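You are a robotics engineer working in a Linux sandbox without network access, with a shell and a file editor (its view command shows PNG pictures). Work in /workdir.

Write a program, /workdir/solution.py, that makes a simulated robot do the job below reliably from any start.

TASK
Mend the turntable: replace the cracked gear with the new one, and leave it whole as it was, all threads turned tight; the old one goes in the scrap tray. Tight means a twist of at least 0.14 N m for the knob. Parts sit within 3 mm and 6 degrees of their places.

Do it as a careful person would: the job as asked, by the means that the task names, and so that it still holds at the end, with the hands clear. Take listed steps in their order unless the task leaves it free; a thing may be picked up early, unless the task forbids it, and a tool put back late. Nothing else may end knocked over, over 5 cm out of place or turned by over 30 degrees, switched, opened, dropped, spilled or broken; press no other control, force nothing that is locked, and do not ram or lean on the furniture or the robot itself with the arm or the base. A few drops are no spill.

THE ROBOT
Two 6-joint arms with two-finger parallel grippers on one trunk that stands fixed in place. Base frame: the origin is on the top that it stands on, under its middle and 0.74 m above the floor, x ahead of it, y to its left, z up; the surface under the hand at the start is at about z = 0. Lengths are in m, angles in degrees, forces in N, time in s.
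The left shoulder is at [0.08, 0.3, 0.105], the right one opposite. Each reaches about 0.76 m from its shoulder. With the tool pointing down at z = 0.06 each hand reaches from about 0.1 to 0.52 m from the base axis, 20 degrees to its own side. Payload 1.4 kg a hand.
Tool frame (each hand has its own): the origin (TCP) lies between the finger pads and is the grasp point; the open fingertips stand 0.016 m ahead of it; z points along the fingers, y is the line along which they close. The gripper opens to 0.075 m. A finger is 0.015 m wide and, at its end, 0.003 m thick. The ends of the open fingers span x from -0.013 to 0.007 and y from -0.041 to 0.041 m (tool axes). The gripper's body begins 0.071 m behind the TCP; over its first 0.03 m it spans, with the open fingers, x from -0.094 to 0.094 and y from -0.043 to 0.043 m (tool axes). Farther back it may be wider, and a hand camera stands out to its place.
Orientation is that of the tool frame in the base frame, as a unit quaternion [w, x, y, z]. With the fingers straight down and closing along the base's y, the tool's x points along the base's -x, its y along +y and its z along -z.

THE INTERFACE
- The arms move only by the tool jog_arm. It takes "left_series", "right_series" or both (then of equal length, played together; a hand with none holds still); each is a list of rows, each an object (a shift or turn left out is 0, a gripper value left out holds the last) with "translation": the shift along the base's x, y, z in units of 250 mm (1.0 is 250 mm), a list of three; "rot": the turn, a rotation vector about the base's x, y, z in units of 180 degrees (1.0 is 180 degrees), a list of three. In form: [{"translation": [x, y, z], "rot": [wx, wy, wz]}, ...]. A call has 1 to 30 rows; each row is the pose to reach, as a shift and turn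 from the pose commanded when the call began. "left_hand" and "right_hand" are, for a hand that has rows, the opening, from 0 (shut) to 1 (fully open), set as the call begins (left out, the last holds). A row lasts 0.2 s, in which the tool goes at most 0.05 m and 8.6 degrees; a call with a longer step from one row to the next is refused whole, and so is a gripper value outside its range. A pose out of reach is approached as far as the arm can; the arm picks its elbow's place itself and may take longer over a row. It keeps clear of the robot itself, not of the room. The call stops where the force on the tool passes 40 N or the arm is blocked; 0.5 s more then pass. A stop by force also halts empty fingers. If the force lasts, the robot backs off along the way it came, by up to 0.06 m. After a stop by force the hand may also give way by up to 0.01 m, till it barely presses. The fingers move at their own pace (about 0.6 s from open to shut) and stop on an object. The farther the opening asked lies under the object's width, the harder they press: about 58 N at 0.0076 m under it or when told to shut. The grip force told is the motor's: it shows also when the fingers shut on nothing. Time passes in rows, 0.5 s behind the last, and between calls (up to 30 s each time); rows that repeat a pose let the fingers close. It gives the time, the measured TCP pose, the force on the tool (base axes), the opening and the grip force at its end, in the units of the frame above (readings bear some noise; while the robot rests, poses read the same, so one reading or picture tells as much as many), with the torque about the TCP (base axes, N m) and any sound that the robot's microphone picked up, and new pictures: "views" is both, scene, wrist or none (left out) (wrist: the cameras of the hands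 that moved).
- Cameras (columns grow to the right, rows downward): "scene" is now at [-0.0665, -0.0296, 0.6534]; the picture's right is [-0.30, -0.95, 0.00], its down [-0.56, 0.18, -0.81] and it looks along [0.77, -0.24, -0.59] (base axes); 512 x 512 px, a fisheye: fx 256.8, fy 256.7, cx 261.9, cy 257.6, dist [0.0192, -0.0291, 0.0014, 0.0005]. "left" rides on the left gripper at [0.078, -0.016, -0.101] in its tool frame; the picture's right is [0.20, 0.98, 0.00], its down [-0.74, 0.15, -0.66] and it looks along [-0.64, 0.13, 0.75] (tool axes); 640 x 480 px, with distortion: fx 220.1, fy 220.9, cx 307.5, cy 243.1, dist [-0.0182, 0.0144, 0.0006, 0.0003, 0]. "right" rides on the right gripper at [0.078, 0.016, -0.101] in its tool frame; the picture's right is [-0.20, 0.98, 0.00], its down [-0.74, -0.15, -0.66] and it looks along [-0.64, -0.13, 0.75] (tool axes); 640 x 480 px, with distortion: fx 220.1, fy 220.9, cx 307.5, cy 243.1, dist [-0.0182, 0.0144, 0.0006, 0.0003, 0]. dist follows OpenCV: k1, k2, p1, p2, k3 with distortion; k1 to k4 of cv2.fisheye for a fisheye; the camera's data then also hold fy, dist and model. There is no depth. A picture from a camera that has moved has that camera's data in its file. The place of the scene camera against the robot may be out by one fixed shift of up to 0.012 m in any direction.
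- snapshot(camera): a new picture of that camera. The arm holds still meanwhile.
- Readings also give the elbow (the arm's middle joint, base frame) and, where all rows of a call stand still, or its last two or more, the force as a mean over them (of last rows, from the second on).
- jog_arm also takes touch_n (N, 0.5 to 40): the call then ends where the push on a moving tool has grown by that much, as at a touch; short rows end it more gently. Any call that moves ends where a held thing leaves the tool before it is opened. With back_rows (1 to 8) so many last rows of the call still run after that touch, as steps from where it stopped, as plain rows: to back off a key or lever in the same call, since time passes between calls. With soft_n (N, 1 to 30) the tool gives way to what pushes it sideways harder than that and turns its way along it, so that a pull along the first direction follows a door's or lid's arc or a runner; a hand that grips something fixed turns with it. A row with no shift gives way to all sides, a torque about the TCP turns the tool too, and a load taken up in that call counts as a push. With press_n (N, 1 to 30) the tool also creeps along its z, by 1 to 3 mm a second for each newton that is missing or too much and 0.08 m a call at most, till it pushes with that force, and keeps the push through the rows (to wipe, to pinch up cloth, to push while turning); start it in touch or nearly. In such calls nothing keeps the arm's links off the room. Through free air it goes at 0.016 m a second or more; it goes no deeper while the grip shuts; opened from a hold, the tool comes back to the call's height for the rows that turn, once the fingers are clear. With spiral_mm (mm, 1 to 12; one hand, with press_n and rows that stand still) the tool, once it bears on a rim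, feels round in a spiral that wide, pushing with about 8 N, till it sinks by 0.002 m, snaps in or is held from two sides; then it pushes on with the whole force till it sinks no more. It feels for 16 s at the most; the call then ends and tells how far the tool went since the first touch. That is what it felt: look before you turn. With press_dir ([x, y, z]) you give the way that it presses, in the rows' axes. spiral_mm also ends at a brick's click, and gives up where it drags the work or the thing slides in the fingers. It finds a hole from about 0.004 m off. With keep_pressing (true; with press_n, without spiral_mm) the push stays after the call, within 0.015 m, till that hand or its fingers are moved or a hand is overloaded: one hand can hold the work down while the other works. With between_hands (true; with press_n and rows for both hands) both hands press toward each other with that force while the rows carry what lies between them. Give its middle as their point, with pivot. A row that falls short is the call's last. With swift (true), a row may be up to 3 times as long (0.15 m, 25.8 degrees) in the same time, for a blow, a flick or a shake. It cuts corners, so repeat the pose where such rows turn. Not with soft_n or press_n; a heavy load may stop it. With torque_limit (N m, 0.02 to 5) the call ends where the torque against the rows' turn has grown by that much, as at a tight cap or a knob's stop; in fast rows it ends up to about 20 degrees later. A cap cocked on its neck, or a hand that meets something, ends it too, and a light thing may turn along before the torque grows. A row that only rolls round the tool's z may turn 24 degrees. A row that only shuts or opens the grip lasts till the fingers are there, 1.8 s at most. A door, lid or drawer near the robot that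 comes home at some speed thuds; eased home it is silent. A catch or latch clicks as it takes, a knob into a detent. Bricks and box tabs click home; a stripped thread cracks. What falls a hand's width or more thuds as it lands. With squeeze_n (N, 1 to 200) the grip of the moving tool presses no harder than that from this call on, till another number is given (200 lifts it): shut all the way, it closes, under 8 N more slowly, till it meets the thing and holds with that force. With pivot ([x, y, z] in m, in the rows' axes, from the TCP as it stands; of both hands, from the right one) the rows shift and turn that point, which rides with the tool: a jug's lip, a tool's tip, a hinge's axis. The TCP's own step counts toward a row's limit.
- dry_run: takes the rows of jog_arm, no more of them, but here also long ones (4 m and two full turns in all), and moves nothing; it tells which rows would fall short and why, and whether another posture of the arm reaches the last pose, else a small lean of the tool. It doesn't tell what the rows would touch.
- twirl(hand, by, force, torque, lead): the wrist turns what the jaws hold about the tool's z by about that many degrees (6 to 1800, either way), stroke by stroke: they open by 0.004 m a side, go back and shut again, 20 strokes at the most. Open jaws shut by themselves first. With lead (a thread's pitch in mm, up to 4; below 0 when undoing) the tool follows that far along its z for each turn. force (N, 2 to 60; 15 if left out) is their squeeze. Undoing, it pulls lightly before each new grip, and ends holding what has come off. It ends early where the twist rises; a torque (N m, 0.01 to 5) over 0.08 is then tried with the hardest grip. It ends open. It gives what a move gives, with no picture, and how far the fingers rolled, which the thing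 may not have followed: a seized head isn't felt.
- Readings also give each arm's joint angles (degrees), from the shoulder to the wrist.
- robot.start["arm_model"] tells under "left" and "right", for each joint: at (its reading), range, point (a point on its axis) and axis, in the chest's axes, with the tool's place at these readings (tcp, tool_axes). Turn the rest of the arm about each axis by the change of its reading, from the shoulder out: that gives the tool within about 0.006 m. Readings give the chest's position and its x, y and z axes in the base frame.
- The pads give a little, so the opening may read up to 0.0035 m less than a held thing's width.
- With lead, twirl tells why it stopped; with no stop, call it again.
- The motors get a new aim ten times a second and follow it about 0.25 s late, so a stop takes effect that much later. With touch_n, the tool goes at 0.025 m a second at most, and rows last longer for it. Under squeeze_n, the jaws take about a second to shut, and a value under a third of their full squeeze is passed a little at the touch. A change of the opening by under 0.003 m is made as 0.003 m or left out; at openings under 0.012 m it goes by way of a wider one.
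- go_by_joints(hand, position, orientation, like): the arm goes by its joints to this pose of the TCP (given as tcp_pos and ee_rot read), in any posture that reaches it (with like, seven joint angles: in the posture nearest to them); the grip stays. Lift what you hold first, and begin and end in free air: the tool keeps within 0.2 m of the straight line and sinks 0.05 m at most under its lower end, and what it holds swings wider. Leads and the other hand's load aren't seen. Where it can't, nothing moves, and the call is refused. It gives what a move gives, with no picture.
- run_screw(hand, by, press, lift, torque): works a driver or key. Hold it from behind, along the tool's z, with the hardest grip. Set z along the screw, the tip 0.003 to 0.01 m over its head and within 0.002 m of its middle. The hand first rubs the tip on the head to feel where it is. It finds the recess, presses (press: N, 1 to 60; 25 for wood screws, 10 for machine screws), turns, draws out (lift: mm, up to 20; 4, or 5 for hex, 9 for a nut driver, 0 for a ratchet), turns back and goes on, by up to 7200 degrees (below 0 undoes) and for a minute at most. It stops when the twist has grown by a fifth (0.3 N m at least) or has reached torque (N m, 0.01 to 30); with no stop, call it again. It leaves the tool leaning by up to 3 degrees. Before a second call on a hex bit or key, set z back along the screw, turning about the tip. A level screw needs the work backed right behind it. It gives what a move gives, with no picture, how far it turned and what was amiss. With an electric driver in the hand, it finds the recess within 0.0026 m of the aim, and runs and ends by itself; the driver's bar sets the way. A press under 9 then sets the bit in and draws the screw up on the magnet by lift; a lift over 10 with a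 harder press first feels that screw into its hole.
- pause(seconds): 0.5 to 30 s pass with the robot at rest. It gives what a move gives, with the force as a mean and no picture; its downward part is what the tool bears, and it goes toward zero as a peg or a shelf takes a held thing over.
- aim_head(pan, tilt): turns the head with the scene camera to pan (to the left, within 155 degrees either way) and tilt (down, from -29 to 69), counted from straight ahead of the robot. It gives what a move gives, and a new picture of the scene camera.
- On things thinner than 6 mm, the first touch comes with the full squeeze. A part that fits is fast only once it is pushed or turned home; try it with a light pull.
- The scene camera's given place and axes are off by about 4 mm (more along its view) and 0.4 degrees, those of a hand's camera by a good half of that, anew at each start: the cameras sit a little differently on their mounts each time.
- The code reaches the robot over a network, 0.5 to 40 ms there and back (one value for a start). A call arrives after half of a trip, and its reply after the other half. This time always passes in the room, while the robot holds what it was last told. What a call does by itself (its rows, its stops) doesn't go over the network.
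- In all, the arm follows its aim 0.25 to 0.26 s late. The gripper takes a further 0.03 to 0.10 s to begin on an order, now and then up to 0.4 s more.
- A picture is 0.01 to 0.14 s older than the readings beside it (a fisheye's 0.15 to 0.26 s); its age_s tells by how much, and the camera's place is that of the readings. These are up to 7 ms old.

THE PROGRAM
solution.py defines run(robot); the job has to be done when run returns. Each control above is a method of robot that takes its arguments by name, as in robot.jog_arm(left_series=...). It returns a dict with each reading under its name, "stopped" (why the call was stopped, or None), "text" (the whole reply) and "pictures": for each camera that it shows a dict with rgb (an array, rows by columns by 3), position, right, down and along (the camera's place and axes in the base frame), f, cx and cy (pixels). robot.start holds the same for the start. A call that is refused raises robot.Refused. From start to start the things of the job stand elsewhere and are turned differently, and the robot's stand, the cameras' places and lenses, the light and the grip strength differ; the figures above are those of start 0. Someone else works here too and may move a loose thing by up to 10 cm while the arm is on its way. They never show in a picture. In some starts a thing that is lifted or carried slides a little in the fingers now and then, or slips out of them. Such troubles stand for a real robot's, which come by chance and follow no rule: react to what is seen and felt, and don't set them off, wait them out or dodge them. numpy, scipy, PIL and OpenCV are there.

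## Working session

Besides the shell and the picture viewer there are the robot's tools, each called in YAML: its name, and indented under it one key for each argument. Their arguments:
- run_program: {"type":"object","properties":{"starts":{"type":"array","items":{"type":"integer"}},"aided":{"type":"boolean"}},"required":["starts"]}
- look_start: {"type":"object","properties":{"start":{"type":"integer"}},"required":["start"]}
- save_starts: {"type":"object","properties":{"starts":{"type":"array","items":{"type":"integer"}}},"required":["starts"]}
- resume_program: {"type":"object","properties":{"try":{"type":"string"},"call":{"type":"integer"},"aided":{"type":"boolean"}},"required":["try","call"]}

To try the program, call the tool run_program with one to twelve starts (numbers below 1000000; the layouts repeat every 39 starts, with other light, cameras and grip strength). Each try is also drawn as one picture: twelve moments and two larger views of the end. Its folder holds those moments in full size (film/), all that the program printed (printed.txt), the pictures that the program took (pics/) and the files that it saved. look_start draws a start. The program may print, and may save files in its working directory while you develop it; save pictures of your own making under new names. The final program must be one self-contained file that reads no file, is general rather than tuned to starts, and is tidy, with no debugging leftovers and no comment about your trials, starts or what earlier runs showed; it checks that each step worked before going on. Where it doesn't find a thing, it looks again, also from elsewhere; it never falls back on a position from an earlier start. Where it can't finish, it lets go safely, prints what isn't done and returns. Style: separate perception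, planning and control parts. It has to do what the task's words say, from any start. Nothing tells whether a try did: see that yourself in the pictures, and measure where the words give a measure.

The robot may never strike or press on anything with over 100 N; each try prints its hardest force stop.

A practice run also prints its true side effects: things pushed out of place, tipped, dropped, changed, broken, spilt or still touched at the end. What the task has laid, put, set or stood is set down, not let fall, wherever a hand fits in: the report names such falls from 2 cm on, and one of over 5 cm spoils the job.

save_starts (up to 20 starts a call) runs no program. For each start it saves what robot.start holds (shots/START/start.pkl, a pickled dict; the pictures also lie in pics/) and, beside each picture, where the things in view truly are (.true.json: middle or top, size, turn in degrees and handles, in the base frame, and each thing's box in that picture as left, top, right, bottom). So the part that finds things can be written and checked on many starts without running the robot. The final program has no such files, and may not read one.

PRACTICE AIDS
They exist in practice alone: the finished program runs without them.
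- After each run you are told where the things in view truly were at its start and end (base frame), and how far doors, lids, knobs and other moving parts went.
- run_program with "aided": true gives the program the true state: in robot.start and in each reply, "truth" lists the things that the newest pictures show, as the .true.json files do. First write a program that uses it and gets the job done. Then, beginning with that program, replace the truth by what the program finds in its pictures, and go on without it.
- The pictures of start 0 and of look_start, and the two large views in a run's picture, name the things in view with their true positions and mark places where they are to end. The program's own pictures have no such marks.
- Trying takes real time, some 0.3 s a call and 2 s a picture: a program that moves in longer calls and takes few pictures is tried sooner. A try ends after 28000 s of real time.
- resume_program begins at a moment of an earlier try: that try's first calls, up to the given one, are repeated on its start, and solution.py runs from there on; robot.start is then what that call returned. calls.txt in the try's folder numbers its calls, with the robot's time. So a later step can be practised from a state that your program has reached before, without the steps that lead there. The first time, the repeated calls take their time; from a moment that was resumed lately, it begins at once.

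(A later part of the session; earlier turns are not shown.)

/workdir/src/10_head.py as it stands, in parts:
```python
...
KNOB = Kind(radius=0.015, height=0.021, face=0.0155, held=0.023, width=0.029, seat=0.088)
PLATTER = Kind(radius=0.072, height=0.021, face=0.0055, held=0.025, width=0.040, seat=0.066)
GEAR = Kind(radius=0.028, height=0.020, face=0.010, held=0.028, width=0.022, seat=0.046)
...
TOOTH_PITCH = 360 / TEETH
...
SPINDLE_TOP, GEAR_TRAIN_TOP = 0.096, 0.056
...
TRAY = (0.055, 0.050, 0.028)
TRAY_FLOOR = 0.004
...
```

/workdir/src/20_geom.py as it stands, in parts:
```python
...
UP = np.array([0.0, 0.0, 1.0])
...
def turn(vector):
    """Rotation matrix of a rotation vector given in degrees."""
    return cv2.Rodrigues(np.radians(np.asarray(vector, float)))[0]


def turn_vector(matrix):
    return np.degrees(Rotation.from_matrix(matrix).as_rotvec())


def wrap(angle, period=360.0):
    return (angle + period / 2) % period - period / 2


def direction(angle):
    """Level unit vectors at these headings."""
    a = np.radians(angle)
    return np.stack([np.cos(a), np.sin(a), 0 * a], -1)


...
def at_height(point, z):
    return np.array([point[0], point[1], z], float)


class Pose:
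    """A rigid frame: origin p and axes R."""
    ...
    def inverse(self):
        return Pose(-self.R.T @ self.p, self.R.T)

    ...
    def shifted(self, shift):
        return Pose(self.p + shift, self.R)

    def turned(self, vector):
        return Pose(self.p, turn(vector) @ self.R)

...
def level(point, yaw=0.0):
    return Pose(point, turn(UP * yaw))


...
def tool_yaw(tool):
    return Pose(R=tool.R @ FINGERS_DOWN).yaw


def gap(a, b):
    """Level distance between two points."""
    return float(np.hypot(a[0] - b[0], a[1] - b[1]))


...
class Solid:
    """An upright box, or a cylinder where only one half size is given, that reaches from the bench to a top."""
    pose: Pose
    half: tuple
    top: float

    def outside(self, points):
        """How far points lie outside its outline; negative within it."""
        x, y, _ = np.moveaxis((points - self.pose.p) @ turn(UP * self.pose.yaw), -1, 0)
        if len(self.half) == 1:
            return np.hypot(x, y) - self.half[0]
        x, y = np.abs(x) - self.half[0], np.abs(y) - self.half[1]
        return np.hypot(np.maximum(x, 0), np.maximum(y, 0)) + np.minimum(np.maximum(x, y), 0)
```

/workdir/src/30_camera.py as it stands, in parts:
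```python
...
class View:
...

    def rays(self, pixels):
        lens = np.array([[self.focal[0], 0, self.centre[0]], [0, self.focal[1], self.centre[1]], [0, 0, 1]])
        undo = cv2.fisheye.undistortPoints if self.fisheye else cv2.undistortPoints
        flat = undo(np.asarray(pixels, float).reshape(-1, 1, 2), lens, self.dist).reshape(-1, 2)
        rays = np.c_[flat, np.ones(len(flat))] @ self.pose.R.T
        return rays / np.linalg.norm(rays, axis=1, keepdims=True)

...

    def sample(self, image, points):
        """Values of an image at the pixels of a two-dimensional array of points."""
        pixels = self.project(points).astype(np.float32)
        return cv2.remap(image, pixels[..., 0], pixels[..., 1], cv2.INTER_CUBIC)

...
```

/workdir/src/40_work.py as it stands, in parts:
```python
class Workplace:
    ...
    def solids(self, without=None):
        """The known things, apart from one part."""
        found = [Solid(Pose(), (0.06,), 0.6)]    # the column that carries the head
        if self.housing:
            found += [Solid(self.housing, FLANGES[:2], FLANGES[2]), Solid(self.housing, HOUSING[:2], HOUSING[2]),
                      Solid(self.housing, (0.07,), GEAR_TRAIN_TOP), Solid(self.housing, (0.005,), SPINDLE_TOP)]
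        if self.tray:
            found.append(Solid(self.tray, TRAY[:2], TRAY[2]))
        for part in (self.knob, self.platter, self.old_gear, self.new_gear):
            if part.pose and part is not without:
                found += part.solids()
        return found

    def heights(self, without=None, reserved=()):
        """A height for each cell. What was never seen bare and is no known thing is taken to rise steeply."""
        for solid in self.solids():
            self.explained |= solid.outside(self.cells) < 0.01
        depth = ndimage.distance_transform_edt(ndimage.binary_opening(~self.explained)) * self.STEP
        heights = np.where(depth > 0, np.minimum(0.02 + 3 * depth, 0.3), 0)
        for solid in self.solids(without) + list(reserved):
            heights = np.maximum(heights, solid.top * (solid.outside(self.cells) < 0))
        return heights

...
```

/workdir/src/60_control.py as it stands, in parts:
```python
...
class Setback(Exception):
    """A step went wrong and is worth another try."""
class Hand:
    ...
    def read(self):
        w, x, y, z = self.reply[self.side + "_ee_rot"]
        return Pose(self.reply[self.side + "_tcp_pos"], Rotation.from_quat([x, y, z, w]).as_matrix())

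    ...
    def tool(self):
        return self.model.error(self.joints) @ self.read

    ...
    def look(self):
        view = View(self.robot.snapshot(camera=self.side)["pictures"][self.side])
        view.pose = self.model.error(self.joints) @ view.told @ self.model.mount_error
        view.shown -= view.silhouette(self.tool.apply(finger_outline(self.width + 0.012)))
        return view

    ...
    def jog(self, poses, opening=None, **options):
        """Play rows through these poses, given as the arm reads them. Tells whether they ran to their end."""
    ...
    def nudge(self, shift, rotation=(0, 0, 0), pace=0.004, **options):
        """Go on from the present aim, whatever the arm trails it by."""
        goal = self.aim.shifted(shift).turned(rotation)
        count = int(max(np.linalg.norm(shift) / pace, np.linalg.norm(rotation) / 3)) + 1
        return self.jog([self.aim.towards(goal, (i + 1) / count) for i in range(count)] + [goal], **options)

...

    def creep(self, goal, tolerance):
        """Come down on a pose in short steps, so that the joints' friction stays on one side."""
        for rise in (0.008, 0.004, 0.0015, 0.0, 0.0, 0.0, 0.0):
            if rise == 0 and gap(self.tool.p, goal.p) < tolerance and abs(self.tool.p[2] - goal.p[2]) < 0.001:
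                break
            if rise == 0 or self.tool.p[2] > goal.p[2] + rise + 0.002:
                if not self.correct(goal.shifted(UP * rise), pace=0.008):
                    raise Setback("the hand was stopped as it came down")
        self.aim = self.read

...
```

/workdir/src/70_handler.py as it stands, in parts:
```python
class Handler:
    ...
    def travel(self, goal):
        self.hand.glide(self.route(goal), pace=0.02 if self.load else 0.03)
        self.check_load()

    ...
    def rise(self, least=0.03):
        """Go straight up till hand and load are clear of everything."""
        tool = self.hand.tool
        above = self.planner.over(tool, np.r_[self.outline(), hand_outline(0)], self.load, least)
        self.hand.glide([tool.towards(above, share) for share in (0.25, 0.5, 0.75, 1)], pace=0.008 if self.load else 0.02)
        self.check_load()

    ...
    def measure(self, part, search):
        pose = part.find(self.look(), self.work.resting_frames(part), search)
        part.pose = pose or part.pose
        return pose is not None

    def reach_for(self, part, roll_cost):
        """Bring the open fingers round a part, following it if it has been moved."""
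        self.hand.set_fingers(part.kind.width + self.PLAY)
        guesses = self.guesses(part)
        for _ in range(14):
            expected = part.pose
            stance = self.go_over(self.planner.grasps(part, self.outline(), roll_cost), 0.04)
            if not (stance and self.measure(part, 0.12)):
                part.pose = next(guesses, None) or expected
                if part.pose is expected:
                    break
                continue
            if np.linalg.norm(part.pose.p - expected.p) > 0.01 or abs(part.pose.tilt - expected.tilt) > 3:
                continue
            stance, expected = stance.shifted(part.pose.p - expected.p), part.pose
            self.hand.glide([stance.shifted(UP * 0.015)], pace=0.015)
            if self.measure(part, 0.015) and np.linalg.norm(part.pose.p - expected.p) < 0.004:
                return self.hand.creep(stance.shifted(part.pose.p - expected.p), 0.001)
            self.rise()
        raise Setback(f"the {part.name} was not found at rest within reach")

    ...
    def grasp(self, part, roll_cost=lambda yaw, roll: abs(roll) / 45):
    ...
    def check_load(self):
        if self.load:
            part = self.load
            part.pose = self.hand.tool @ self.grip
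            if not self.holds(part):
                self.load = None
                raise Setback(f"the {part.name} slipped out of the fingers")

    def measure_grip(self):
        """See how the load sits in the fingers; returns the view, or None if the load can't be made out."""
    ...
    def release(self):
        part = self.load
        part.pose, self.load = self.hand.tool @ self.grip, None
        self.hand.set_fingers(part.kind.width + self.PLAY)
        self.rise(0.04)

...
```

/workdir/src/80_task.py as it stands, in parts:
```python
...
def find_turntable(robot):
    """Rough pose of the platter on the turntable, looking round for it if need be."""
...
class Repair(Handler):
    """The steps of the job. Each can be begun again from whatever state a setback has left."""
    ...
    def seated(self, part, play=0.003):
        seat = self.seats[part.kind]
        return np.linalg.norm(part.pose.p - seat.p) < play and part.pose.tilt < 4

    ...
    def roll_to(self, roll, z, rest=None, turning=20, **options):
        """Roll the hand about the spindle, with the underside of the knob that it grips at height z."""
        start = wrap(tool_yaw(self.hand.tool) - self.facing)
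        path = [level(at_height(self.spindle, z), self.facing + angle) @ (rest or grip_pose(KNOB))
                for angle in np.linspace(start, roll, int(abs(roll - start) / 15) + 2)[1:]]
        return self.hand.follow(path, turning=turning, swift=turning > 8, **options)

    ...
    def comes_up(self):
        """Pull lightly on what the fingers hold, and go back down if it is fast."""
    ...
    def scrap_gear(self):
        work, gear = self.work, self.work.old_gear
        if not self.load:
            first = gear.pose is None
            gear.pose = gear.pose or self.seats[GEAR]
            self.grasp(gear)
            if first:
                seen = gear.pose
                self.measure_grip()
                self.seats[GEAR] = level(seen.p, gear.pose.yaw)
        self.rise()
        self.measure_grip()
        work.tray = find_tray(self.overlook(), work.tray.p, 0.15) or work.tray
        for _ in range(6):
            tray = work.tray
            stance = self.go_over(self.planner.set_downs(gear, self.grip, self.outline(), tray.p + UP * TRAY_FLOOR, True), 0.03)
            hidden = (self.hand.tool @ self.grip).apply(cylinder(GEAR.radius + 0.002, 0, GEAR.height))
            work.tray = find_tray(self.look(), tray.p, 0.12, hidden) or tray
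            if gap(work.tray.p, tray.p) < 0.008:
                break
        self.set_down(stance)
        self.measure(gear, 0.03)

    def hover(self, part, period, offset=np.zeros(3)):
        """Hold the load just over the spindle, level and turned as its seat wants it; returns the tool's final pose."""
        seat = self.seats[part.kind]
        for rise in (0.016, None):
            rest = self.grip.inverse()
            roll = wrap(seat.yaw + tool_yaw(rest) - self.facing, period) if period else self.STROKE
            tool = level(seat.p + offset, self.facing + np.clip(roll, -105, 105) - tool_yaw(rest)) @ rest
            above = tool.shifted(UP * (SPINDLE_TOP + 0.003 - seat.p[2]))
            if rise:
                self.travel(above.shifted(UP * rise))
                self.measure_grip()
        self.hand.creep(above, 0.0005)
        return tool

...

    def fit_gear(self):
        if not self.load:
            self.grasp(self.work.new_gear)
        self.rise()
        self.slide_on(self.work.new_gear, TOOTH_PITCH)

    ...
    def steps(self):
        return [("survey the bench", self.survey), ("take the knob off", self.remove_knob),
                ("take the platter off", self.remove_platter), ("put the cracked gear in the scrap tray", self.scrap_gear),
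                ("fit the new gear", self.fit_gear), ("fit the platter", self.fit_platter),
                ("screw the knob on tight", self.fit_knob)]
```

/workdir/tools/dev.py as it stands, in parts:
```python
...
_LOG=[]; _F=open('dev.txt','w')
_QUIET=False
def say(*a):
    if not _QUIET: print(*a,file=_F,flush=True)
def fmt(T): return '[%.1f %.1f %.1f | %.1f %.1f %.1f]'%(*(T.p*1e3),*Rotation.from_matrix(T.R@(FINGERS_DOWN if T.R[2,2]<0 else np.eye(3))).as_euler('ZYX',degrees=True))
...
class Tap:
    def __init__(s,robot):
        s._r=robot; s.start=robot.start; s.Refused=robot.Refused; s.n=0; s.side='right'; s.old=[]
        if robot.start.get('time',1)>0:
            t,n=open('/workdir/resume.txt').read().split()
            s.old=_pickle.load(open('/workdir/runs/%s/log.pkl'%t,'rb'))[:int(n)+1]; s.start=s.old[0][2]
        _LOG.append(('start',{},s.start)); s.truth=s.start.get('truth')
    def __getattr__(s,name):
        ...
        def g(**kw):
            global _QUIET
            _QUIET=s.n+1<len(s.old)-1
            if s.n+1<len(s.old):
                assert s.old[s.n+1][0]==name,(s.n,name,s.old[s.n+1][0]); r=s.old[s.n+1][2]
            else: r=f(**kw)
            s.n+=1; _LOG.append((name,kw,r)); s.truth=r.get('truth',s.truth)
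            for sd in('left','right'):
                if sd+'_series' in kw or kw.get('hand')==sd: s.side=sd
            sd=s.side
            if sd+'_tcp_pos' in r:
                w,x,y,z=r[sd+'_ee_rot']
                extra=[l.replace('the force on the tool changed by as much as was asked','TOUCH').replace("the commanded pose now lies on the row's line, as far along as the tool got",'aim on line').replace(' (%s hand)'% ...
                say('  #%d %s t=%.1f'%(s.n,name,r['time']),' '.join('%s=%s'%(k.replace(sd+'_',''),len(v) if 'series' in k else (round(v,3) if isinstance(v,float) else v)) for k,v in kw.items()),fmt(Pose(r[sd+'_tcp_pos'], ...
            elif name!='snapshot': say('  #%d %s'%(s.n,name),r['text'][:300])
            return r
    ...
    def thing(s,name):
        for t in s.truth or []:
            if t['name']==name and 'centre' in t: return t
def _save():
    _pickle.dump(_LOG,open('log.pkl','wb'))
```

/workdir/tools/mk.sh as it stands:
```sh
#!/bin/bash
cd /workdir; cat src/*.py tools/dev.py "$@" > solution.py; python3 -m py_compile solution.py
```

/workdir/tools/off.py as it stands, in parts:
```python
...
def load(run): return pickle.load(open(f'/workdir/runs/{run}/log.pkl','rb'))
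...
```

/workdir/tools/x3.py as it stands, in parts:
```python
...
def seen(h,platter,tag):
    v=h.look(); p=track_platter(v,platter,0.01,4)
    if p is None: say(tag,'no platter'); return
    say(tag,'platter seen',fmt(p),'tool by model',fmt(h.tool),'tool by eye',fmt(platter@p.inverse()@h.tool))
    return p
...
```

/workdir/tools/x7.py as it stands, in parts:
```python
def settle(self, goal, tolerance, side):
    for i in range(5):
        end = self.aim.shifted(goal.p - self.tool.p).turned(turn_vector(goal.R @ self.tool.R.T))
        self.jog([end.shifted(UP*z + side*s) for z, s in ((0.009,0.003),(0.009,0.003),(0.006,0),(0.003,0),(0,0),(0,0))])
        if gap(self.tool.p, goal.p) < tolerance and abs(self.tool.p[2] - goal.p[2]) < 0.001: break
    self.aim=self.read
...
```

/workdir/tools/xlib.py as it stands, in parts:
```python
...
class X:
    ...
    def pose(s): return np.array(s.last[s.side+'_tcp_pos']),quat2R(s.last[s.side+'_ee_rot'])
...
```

```bash
cd /workdir; python3 - <<'E'
import re
def sub(f,a,b):
    s=open(f).read(); assert s.count(a)==1,(f,a,s.count(a)); open(f,'w').write(s.replace(a,b))
# tray as walls + floor
sub('src/20_geom.py','''    top: float

    def outside''','''    top: float
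    wall: float = np.inf    # its thickness, if it is hollow

    def outside''')
s=open('src/20_geom.py').read()
s+='''
    def heights(self, points):
        outside = self.outside(points)
        return self.top * ((outside < 0) & (outside > -self.wall))
'''
open('src/20_geom.py','w').write(s)
sub('src/40_work.py',"found.append(Solid(self.tray, TRAY[:2], TRAY[2]))","found += [Solid(self.tray, TRAY[:2], TRAY_FLOOR), Solid(self.tray, TRAY[:2], TRAY[2], wall=0.006)]")
sub('src/40_work.py',"solid.top * (solid.outside(self.cells) < 0))","solid.heights(self.cells))")
s=open('src/30_camera.py').read()
s=s[:s.index("    def rays(")]+s[s.index("    def sample("):]
open('src/30_camera.py','w').write(s)
s=open('src/60_control.py').read()
s=s[:s.index("    def creep(")]+'''    def settle(self, goal, tolerance=0.001):
        """Come down on a pose till it is met, each time from above, so that the joints' friction stays on one side."""
        for gain in (1.0, 0.8, 0.6, 0.6):
            end = self.aim.shifted(gain * (goal.p - self.tool.p)).turned(gain * turn_vector(goal.R @ self.tool.R.T))
            if not self.jog([end.shifted(UP * rise) for rise in (0.009, 0.009, 0.006, 0.003, 0, 0)]):
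                raise Setback("the hand was stopped as it came down")
            if gap(self.tool.p, goal.p) < tolerance and abs(self.tool.p[2] - goal.p[2]) < 0.0015:
                break
        self.aim = self.read

    def lower(self, z, force=9):
        """Go straight down to a height or a touch; tells whether it was a touch."""
        return not self.nudge(UP * (z - self.tool.p[2]), touch_n=force)

    def stir(self, radius, twist, depth=0.004):
        """Press down while circling and twisting to and fro, and come to rest where the hand has got to."""
        centre = self.aim.shifted(-UP * depth)
        rows = [centre.shifted(direction(45 * i) * radius * min(1, i / 4, (20 - i) / 4))
                .turned(UP * twist * np.sin(np.radians(54 * i))) for i in range(21)]
        self.jog(rows + [centre])
        self.nudge(UP * max(0, self.read.p[2] - self.aim.p[2]))

    def set_fingers(self, opening, **options):
        self.jog([self.aim], opening, **options)
'''
open('src/60_control.py','w').write(s)
sub('src/70_handler.py',"self.hand.creep(stance.shifted(part.pose.p - expected.p), 0.001)","self.hand.settle(stance.shifted(part.pose.p - expected.p), 0.0013)")
s=open('src/80_task.py').read()
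a=s.index("    def hover("); b=s.index("    def fit_gear(")
s=s[:a]+'''    def hover(self, part, period):
        """Bring the load over the spindle, level and turned as its seat wants it; returns the tool's pose on the seat."""
        seat = self.seats[part.kind]

        def stance():
            rest = self.grip.inverse()
            roll = wrap(seat.yaw + tool_yaw(rest) - self.facing, period) if period else self.STROKE
            return level(seat.p, self.facing + np.clip(roll, -105, 105) - tool_yaw(rest)) @ rest

        self.travel(stance().shifted(UP * (SPINDLE_TOP + 0.018 - seat.p[2])))
        self.measure_grip()
        return stance()

    def tries(self, part, stance):
        """Hold the load just over the stud, and then at places ever farther round it."""
        above = stance.shifted(UP * (SPINDLE_TOP + 0.003 - self.seats[part.kind].p[2]))
        for radius, angles in ((0, (0, 0)), (0.002, range(0, 360, 72)), (0.004, range(36, 360, 40))):
            for angle in angles:
                self.hand.settle(above.shifted(direction(self.facing + angle) * radius), 0.0008)
                self.check_load()
                yield

    def slide_on(self, part, period):
        hand, stance = self.hand, self.hover(part, period)
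        stud = SPINDLE_TOP - self.seats[part.kind].p[2]
        for _ in self.tries(part, stance):
            hand.lower(stance.p[2] - 0.004, 12)
            if hand.tool.p[2] - stance.p[2] < stud - 0.004:
                break
        for radius in (0.002, 0.003, 0.004, 0.003, 0.004):
            self.check_load()
            if 0.003 < hand.tool.p[2] - stance.p[2] < stud - 0.004:
                hand.stir(radius, TOOTH_PITCH / 2)
                hand.lower(stance.p[2] - 0.004, 14)
        if hand.tool.p[2] - stance.p[2] > 0.003:
            raise Setback(f"the {part.name} didn't go down the spindle")
        self.release()
        if not (self.measure(part, 0.01) and self.seated(part)):
            raise Setback(f"the {part.name} doesn't sit in its place")

'''+s[b:]
s=s.replace('''                seen = gear.pose
                self.measure_grip()
                self.seats[GEAR] = level(seen.p, gear.pose.yaw)''','''                self.seats[GEAR] = level(self.seats[GEAR].p, gear.pose.yaw)''')
open('src/80_task.py','w').write(s)
E
cat >> tools/dev.py <<'E'
_NAMED={'KNOB':KNOB,'PLATTER':PLATTER,'GEAR':GEAR}
def checkpoint(job,robot,index):
    class P(_pickle.Pickler):
        def persistent_id(s,o):
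            if o is robot: return 'robot'
            if isinstance(o,type) and o.__module__==__name__ and globals().get(o.__name__) is o: return o.__name__
            for n,k in _NAMED.items():
                if o is k: return n
    with open('state_%d.pkl'%robot.n,'wb') as f: P(f).dump((job,index))
    say('>> CHECKPOINT',robot.n,index)
def restore(robot,t,n):
    class U(_pickle.Unpickler):
        def persistent_load(s,n): return robot if n=='robot' else globals()[n]
    return U(open('/workdir/runs/%s/state_%d.pkl'%(t,n),'rb')).load()
def begin(robot):
    """the job and the index of its next step, fresh or from a checkpoint"""
    if robot.resumed: return restore(robot,*robot.resumed)
    return Repair(robot,find_turntable(robot)),0
E
python3 - <<'E'
s=open('/workdir/tools/dev.py').read()
a=s.index("        if robot.start.get('time',1)>0:"); b=s.index("        _LOG.append(('start'")
s=s[:a]+'''        s.resumed=None
        if robot.start.get('time',1)>0:
            t,n=open('/workdir/resume.txt').read().split(); s.resumed=(t,int(n)); s.n=int(n)
'''+s[b:]
a=s.index("            global _QUIET"); b=s.index("            s.n+=1")
s=s[:a]+"            r=f(**kw)\n"+s[b:]
s=s.replace("_QUIET=False\n","").replace("    if not _QUIET: print","    print").replace("; s.old=[]","")
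s=s.replace("say('  #%d %s t=%.1f'%(s.n,name,r['time'])","say('  #%d %s%.1fs'%(s.n,'' if name=='jog_arm' else name+' ',r['time'])")
open('/workdir/tools/dev.py','w').write(s)
E
cat > tools/x6.py <<'E'
def main(robot):
    job,first=begin(robot); h=job.hand; w=job.work
    def tr(n,tag=''):
        h.look(); k=robot.thing(n); say('>',tag,n,k and (k['centre'],k['yaw'],k['tilt']),fmt(h.tool)); return k
    for index,(name,step) in list(enumerate(job.steps()))[first:]:
        say('>> STEP',name,robot.n)
        for i in range(3):
            checkpoint(job,robot,index)
            try: step(); break
            except Setback as e: say('>> SETBACK',e)
        else: return
        say('>',*[(p.name,p.pose and fmt(p.pose)) for p in (w.knob,w.platter,w.old_gear,w.new_gear)],w.tray and fmt(w.tray))
    job.grasp(w.knob); job.rise(); tr('knob'); job.stance=job.hover(w.knob,None); tr('knob','hover'); checkpoint(job,robot,7)
def run(robot):
    try: main(Tap(robot))
    finally: _save()
E
tools/mk.sh tools/x6.py; cat tools/dev.py | sed -n 1,35p
```

```text
# ======================= development harness
import pickle as _pickle, time as _time
np.set_printoptions(precision=4,suppress=True,linewidth=200)
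_LOG=[]; _F=open('dev.txt','w')
def say(*a):
    print(*a,file=_F,flush=True)
def fmt(T): return '[%.1f %.1f %.1f | %.1f %.1f %.1f]'%(*(T.p*1e3),*Rotation.from_matrix(T.R@(FINGERS_DOWN if T.R[2,2]<0 else np.eye(3))).as_euler('ZYX',degrees=True))
_BORING=('time','left_','right_','chest','head pan','left joints allow','right joints allow')
class Tap:
    def __init__(s,robot):
        s._r=robot; s.start=robot.start; s.Refused=robot.Refused; s.n=0; s.side='right'
        s.resumed=None
        if robot.start.get('time',1)>0:
            t,n=open('/workdir/resume.txt').read().split(); s.resumed=(t,int(n)); s.n=int(n)
        _LOG.append(('start',{},s.start)); s.truth=s.start.get('truth')
    def __getattr__(s,name):
        f=getattr(s._r,name)
        def g(**kw):
            r=f(**kw)
            s.n+=1; _LOG.append((name,kw,r)); s.truth=r.get('truth',s.truth)
            for sd in('left','right'):
                if sd+'_series' in kw or kw.get('hand')==sd: s.side=sd
            sd=s.side
            if sd+'_tcp_pos' in r:
                w,x,y,z=r[sd+'_ee_rot']
                extra=[l.replace('the force on the tool changed by as much as was asked','TOUCH').replace("the commanded pose now lies on the row's line, as far along as the tool got",'aim on line').replace(' (%s hand)'%sd,'') for l in r['text'].split('\n') if not l.startswith(_BORING) and not l.startswith('truth')]
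                say('  #%d %s%.1fs'%(s.n,'' if name=='jog_arm' else name+' ',r['time']),' '.join('%s=%s'%(k.replace(sd+'_',''),len(v) if 'series' in k else (round(v,3) if isinstance(v,float) else v)) for k,v in kw.items()),fmt(Pose(r[sd+'_tcp_pos'],Rotation.from_quat([x,y,z,w]).as_matrix())),'F',r[sd+'_contact_force'],'Mz',r[sd+'_moment'][2],'w %.1f'%(r[sd+'_width']*1e3),r[sd+'_gripper_force'],*extra)
            elif name!='snapshot': say('  #%d %s'%(s.n,name),r['text'][:300])
            return r
        return g
    def thing(s,name):
        for t in s.truth or []:
            if t['name']==name and 'centre' in t: return t
```

run_program:
  starts: [0]
  aided: true

```text
start 0: the program ran to its end; ended at 271 s after 223 calls; force stops 0; side effects: turn knob is still touched; picture: runs/016_start0/film.png
truly, at the start (base frame, m): new gear middle [0.26, -0.348, 0.01], turned -39.0 degrees; marker platter middle [0.277, -0.1, 0.077], turned -90.0 degrees; knob middle [0.277, -0.1, 0.098], turned -90.0 degrees; scrap tray top [0.406, -0.295, 0.004], turned -112.0 degrees; scrap tray middle [0.406, -0.295, 0.014], turned -112.0 degrees; rubber pad middle [0.367, -0.535, 0.012], turned -75.0 degrees; leaflet middle [0.517, 0.008, 0.133], turned -95.0 degrees; toothed rack middle [0.282, -0.576, 0.017], turned -85.0 degrees; pinion middle [0.217, -0.54, 0.009], turned 0.0 degrees; gripper finger middle [0.377, -0.615, 0.043], turned -100.0 degrees; servo middle [0.215, -0.62, 0.025], turned -78.0 degrees
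truly, at the end (base frame, m): marker platter middle [0.277, -0.1, 0.077], turned -90.0 degrees; knob middle [0.279, -0.097, 0.123], turned 49.0 degrees; cracked gear middle [0.408, -0.293, 0.014], turned -131.0 degrees; scrap tray top [0.406, -0.295, 0.004], turned -112.0 degrees; leaflet middle [0.517, 0.008, 0.133], turned -95.0 degrees; scrap tray middle [0.406, -0.295, 0.014], turned -112.0 degrees
```

```bash
cd /workdir; awk '/STEP put the cracked/{f=1} f' runs/016_start0/dev.txt | cut -c1-190
```

```text
>> STEP put the cracked gear in the scrap tray 135
>> CHECKPOINT 135 3
  #136 182.2s series=1 hand=0.507 [112.7 -109.1 67.7 | 63.8 0.4 1.7] F [0.3, -2.8, -2.9] Mz 0.05 w 37.8 0.0
  #137 dry_run every row is in reach
  #138 184.7s series=8 [282.2 -99.6 124.8 | 46.3 -0.4 1.5] F [-4.1, -3.2, -1.9] Mz 0.0 w 37.8 0.1
  #140 186.4s series=4 [276.1 -101.9 91.1 | 46.6 0.6 1.8] F [0.5, -0.9, 2.5] Mz -0.01 w 37.8 0.0
  #142 188.3s series=6 [278.2 -97.4 75.4 | 46.7 0.3 2.4] F [-0.5, -0.6, 3.3] Mz -0.02 w 37.8 0.0
  #143 189.2s series=1 hand=0.0 [278.7 -97.3 74.7 | 46.8 0.6 2.3] F [-3.2, -3.8, 0.7] Mz -0.05 w 20.8 58.2
  #144 191.6s series=9 [281.1 -95.0 132.4 | 47.4 0.5 1.8] F [0.0, 0.2, -3.2] Mz -0.03 w 20.8 57.9
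  #147 dry_run right hand would fall short: row 5 (row 5: joint 4 at its end (1 is at the shoulder); short by 0.019 m and 4.0 degrees; another posture of the arm reaches the last pose)
  #148 dry_run every row is in reach
  #149 196.6s series=18 [421.4 -296.7 74.6 | 20.0 -0.8 2.6] F [-0.5, 0.9, 1.4] Mz -0.06 w 20.8 57.6
  #151 dry_run every row is in reach
  #152 198.4s series=4 [409.0 -295.5 71.4 | 6.8 -0.0 2.8] F [7.3, 1.0, 1.3] Mz 0.03 w 20.8 57.9
  #154 199.6s series=3 [409.4 -294.9 55.9 | 6.2 -0.6 2.7] F [2.2, 0.2, 0.8] Mz 0.02 w 20.8 58.1
  #155 200.7s series=3 [411.1 -294.5 50.4 | 5.6 -0.6 2.7] F [-0.8, 1.0, 1.4] Mz 0.02 w 20.8 57.8
  #156 202.7s series=8 touch_n=9 [409.3 -294.4 32.0 | 5.5 -0.5 2.6] F [-5.2, -0.2, 0.4] Mz 0.04 w 20.8 58.2 stopped in row 7: TOUCH; aim on line
  #157 203.7s series=1 hand=0.507 [411.5 -294.4 32.1 | 5.4 -0.6 2.6] F [-6.1, -0.4, -1.9] Mz 0.04 w 37.8 0.1
  #158 205.1s series=4 [415.5 -294.1 70.2 | 5.4 -1.0 2.6] F [-0.3, -0.1, -3.7] Mz 0.04 w 37.8 0.0
> ('knob', '[157.5 49.6 3.7 | 73.7 0.0 0.3]') ('platter', '[114.5 -109.6 1.9 | 15.6 0.2 0.3]') ('cracked gear', '[411.0 -297.0 0.3 | -35.2 -0.6 -0.6]') ('new gear', '[57.9 -370.0 0.0 | 0.0 0
>> STEP fit the new gear 159
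>> CHECKPOINT 159 4
  #160 205.9s series=1 hand=0.507 [415.0 -294.1 70.4 | 5.3 -0.9 2.7] F [0.6, -0.1, -2.8] Mz 0.03 w 37.8 0.0
  #161 dry_run right hand would fall short: row 10, 11, 12 (row 10: the arm would meet the robot's body; short by 0.013 m and 3.0 degrees; no clear posture reaches the last pose from here)
  #162 dry_run right hand would fall short: row 10, 11, 12 (row 10: the arm would meet the robot's body; short by 0.019 m and 6.0 degrees; no clear posture reaches the last pose from here)
  #163 dry_run right hand would fall short: row 10, 11, 12 (row 10: the arm would meet the robot's body; short by 0.023 m and 8.0 degrees; no clear posture reaches the last pose from here)
  #164 dry_run right hand would fall short: row 10, 11, 12 (row 10: the arm would meet the robot's body; short by 0.025 m and 14.0 degrees; no clear posture reaches the last pose from here)
  #165 dry_run right hand would fall short: row 10, 11, 12 (row 10: the arm would meet the robot's body; short by 0.03 m and 6.0 degrees; no clear posture reaches the last pose from here)
  #166 dry_run right hand would fall short: row 10, 11, 12 (row 10: the arm would meet the robot's body; short by 0.025 m and 10.0 degrees; no clear posture reaches the last pose from here)
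  #167 dry_run right hand would fall short: row 9, 10, 11, 12 (row 9: the arm would meet the robot's body; short by 0.01 m and 3.0 degrees; no clear posture reaches the last pose from here)
  #168 dry_run right hand would fall short: row 10, 11, 12 (row 10: the arm would meet the robot's body; short by 0.011 m and 2.0 degrees; no clear posture reaches the last pose from here)
  #169 dry_run right hand would fall short: row 9, 10, 11, 12 (row 9: the arm would meet the robot's body; short by 0.009 m and 2.0 degrees; no clear posture reaches the last pose from here)
  #170 dry_run right hand would fall short: row 10, 11, 12 (row 10: the arm would meet the robot's body; short by 0.026 m and 11.0 degrees; no clear posture reaches the last pose from here)
  #171 dry_run right hand would fall short: row 10, 11, 12 (row 10: the arm would meet the robot's body; short by 0.019 m and 1.0 degrees; no clear posture reaches the last pose from here)
  #172 dry_run right hand would fall short: row 10, 11, 12 (row 10: the arm would meet the robot's body; short by 0.014 m and 1.0 degrees; no clear posture reaches the last pose from here)
  #175 dry_run every row is in reach
  #176 210.8s series=7 [261.7 -346.7 68.5 | -9.5 0.8 2.5] F [4.6, -0.8, 1.1] Mz -0.04 w 37.8 0.0
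  #178 212.1s series=3 [258.8 -347.1 44.6 | -9.7 0.4 2.5] F [-0.1, 0.2, 2.8] Mz -0.04 w 37.8 0.0
  #180 213.9s series=6 [258.7 -346.3 28.3 | -9.5 0.6 2.5] F [-0.2, -0.7, 2.7] Mz -0.02 w 37.8 0.0
  #181 214.8s series=1 hand=0.0 [258.7 -346.3 28.3 | -9.5 0.6 2.5] F [-3.6, 0.3, 2.4] Mz -0.03 w 19.5 58.7
  #182 216.8s series=7 [260.3 -346.3 71.4 | -9.4 0.4 2.5] F [0.4, -0.3, -3.6] Mz -0.02 w 19.5 57.6
  #183 220.7s series=16 [280.6 -99.1 142.0 | 50.2 -0.7 3.4] F [-4.0, -3.9, -3.5] Mz 0.0 w 19.5 58.1
  #185 222.6s series=6 [277.6 -102.7 127.0 | 49.9 -0.5 3.6] F [4.9, 4.6, 2.1] Mz -0.03 w 19.5 58.0
  #186 224.3s series=6 [280.5 -100.8 128.6 | 50.1 -1.2 3.6] F [1.5, 1.0, 2.1] Mz -0.03 w 19.5 58.1
  #187 226.0s series=6 [280.5 -101.2 126.9 | 49.9 -1.2 3.7] F [3.3, 3.6, 1.8] Mz -0.05 w 19.5 57.5
  #188 227.8s series=6 [280.0 -99.7 127.6 | 50.1 -1.3 4.2] F [0.1, 0.6, 1.8] Mz 0.0 w 19.5 57.5
  #189 231.7s series=16 touch_n=12 [278.9 -100.6 74.9 | 49.8 -1.4 4.3] F [-4.0, -2.2, -0.6] Mz 0.03 w 19.5 57.8 stopped in row 16: TOUCH; aim on line
  #190 232.6s series=1 hand=0.507 [278.8 -100.5 75.0 | 49.8 -1.4 4.3] F [-0.8, 0.0, 0.2] Mz 0.0 w 37.6 0.0
  #191 234.0s series=4 [279.2 -99.7 122.9 | 49.9 -1.4 4.3] F [0.3, -0.3, -2.5] Mz 0.03 w 37.6 0.1
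> ('knob', '[157.5 49.6 3.7 | 73.7 0.0 0.3]') ('platter', '[114.5 -109.6 1.9 | 15.6 0.2 0.3]') ('cracked gear', '[411.0 -297.0 0.3 | -35.2 -0.6 -0.6]') ('new gear', '[280.1 -100.5 47.7 | 61.
>> STEP fit the platter 192
>> CHECKPOINT 192 5
  #193 235.1s series=1 hand=0.747 [279.0 -100.2 123.2 | 49.9 -1.4 4.3] F [0.1, 0.4, -3.3] Mz 0.06 w 55.6 0.1
  #194 dry_run every row is in reach
  #195 237.7s series=8 [108.5 -113.4 68.1 | 64.5 1.6 2.9] F [1.5, 2.7, 0.5] Mz 0.08 w 55.6 0.0
  #197 238.9s series=3 [110.3 -111.6 44.3 | 64.4 1.1 2.6] F [0.9, -0.9, 2.4] Mz 0.05 w 55.6 0.0
  #199 240.8s series=6 [113.0 -109.5 25.9 | 63.9 1.1 2.4] F [-1.1, -0.8, 2.5] Mz 0.01 w 55.6 0.0
  #200 242.2s series=1 hand=0.0 [112.4 -109.6 25.6 | 64.0 0.9 2.3] F [2.7, 5.1, 3.5] Mz 0.06 w 38.6 57.7
  #201 244.2s series=7 [113.9 -107.9 66.6 | 63.9 0.4 2.2] F [1.1, 0.0, -5.2] Mz 0.02 w 38.6 57.9
  #202 247.0s series=11 [280.6 -96.7 138.1 | 46.7 -0.0 1.7] F [-5.0, -4.4, -4.5] Mz -0.05 w 38.6 57.5
  #204 248.9s series=6 [279.1 -101.0 123.7 | 47.6 1.3 1.9] F [1.2, 1.9, 1.2] Mz -0.03 w 38.6 58.1
  #205 250.6s series=6 [281.0 -99.0 123.2 | 47.7 0.7 1.9] F [0.0, 0.1, 0.6] Mz -0.06 w 38.6 57.9
  #206 253.6s series=11 touch_n=12 [280.0 -99.4 89.7 | 47.7 0.8 1.9] F [-0.5, -0.4, 1.5] Mz 0.02 w 38.6 58.1 stopped in row 11: TOUCH; aim on line
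  #207 254.5s series=1 hand=0.747 [280.0 -99.3 89.8 | 47.7 0.8 1.9] F [-0.2, 0.7, 0.3] Mz -0.02 w 55.6 0.0
  #208 255.9s series=4 [281.7 -98.7 127.1 | 47.7 0.7 1.9] F [-1.2, -0.2, -2.0] Mz -0.02 w 55.6 0.1
> ('knob', '[157.5 49.6 3.7 | 73.7 0.0 0.3]') ('platter', '[281.3 -101.7 67.0 | -1.0 0.2 -0.1]') ('cracked gear', '[411.0 -297.0 0.3 | -35.2 -0.6 -0.6]') ('new gear', '[280.1 -100.5 47.7 | 6
>> STEP screw the knob on tight 209
>> CHECKPOINT 209 6
> ('knob', '[157.5 49.6 3.7 | 73.7 0.0 0.3]') ('platter', '[281.3 -101.7 67.0 | -1.0 0.2 -0.1]') ('cracked gear', '[411.0 -297.0 0.3 | -35.2 -0.6 -0.6]') ('new gear', '[280.1 -100.5 47.7 | 6
  #210 257.0s series=1 hand=0.6 [281.6 -98.6 128.0 | 47.6 0.7 1.9] F [-0.5, -0.8, -3.2] Mz -0.04 w 44.7 0.1
  #211 dry_run every row is in reach
  #212 259.7s series=9 [153.0 50.0 69.4 | 79.7 0.1 2.3] F [-1.4, -1.9, -0.5] Mz 0.04 w 44.7 0.1
  #214 260.9s series=3 [152.6 45.5 44.1 | 79.5 0.8 2.4] F [1.4, 0.6, 1.8] Mz 0.04 w 44.7 0.0
  #216 262.8s series=6 [156.5 50.9 27.8 | 79.1 0.6 2.4] F [-0.1, -0.3, 2.7] Mz -0.03 w 44.7 0.0
  #217 264.5s series=6 [155.3 47.5 26.1 | 79.5 0.4 2.2] F [0.2, 1.5, 0.4] Mz -0.06 w 44.7 0.1
  #218 265.5s series=1 hand=0.0 [155.3 47.6 25.9 | 79.5 0.5 2.3] F [-2.5, -6.8, 0.4] Mz -0.03 w 27.9 58.1
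  #219 267.5s series=7 [156.1 49.7 62.5 | 79.5 0.4 2.2] F [0.1, 0.1, -4.2] Mz 0.0 w 27.9 57.8
>  knob ([0.153, 0.05, 0.046], -8.0, 0) [159.4 50.9 62.2 | 74.4 -0.1 -0.1]
  #221 270.7s series=13 [282.3 -94.2 134.4 | 136.6 -2.1 0.5] F [3.6, 4.7, 2.7] Mz -0.04 w 27.9 58.1
> hover knob ([0.279, -0.097, 0.123], 49.0, 0) [286.1 -99.6 136.0 | 131.5 0.1 -0.3]
>> CHECKPOINT 223 7
```

```bash
cd /workdir; cat > tools/x7.py <<'E'
def main(robot):
    job,first=begin(robot); h=job.hand; w=job.work
    def tr(n,tag=''):
        h.look(); k=robot.thing(n); say('>',tag,n,k and (k['centre'],k['yaw'],k['tilt']),fmt(h.tool),'part',fmt(h.tool@job.grip)); return k
    st=job.stance; say(fmt(st),fmt(job.grip),fmt(job.seats[KNOB]),job.strokes)
    above=st.shifted(UP*(SPINDLE_TOP+0.003-KNOB.seat))
    rest=job.grip.inverse(); rest=level((0,0,0),-tool_yaw(rest))@rest
    def roll(angle,dz,**o):
        piv=(h.aim@job.grip).p; n=int(abs(angle)/20)+1
        rows=[Pose(piv+UP*dz*(i+1)/n,turn(UP*angle*(i+1)/n))@Pose(-piv)@h.aim for i in range(n)]
        return h.jog(rows+rows[-1:],swift=True,**o)
    for off in ((0,0),(2,0),(0,-3),(-4,0),(0,2),(0,0)):
        say('>> TRIAL',off)
        h.settle(above.shifted(np.r_[off,0]*1e-3),0.0008)
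        h.lower(st.p[2],8); tr('knob','low')
        p=(h.tool@job.grip).p; sp=job.work.housing; job.work.housing=level(at_height(p,0),sp.yaw)
        job.roll_to(-90,p[2]-0.0015,rest); tr('knob','turned')
        up=job.comes_up(); say('> comes up',up)
        if not up:
            job.roll_to(100,p[2],rest); tr('knob','back'); up=job.comes_up(); say('> comes up',up)
            if not up: return
        h.nudge(UP*0.006); job.work.housing=sp
        job.roll_to(90,0.106,rest)
def run(robot):
    try: main(Tap(robot))
    finally: _save()
E
tools/mk.sh tools/x7.py; echo "016_start0 223" > resume.txt
```

```text
(no output)
```

resume_program:
  try: "016_start0"
  call: 223
  aided: true

```text
start 0: the program ran to its end; ended at 364 s after 79 calls; force stops 0; side effects: turn knob is still touched; picture: runs/017_start0/film.png
truly, at the start (base frame, m): new gear middle [0.26, -0.348, 0.01], turned -39.0 degrees; marker platter middle [0.277, -0.1, 0.077], turned -90.0 degrees; knob middle [0.277, -0.1, 0.098], turned -90.0 degrees; scrap tray top [0.406, -0.295, 0.004], turned -112.0 degrees; scrap tray middle [0.406, -0.295, 0.014], turned -112.0 degrees; rubber pad middle [0.367, -0.535, 0.012], turned -75.0 degrees; leaflet middle [0.517, 0.008, 0.133], turned -95.0 degrees; toothed rack middle [0.282, -0.576, 0.017], turned -85.0 degrees; pinion middle [0.217, -0.54, 0.009], turned 0.0 degrees; gripper finger middle [0.377, -0.615, 0.043], turned -100.0 degrees; servo middle [0.215, -0.62, 0.025], turned -78.0 degrees
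truly, at the end (base frame, m): marker platter middle [0.277, -0.1, 0.077], turned -90.0 degrees; knob middle [0.273, -0.101, 0.113], turned 51.0 degrees; cracked gear middle [0.408, -0.293, 0.014], turned -131.0 degrees; scrap tray top [0.406, -0.295, 0.004], turned -112.0 degrees; leaflet middle [0.517, 0.008, 0.133], turned -95.0 degrees; scrap tray middle [0.406, -0.295, 0.014], turned -112.0 degrees
```

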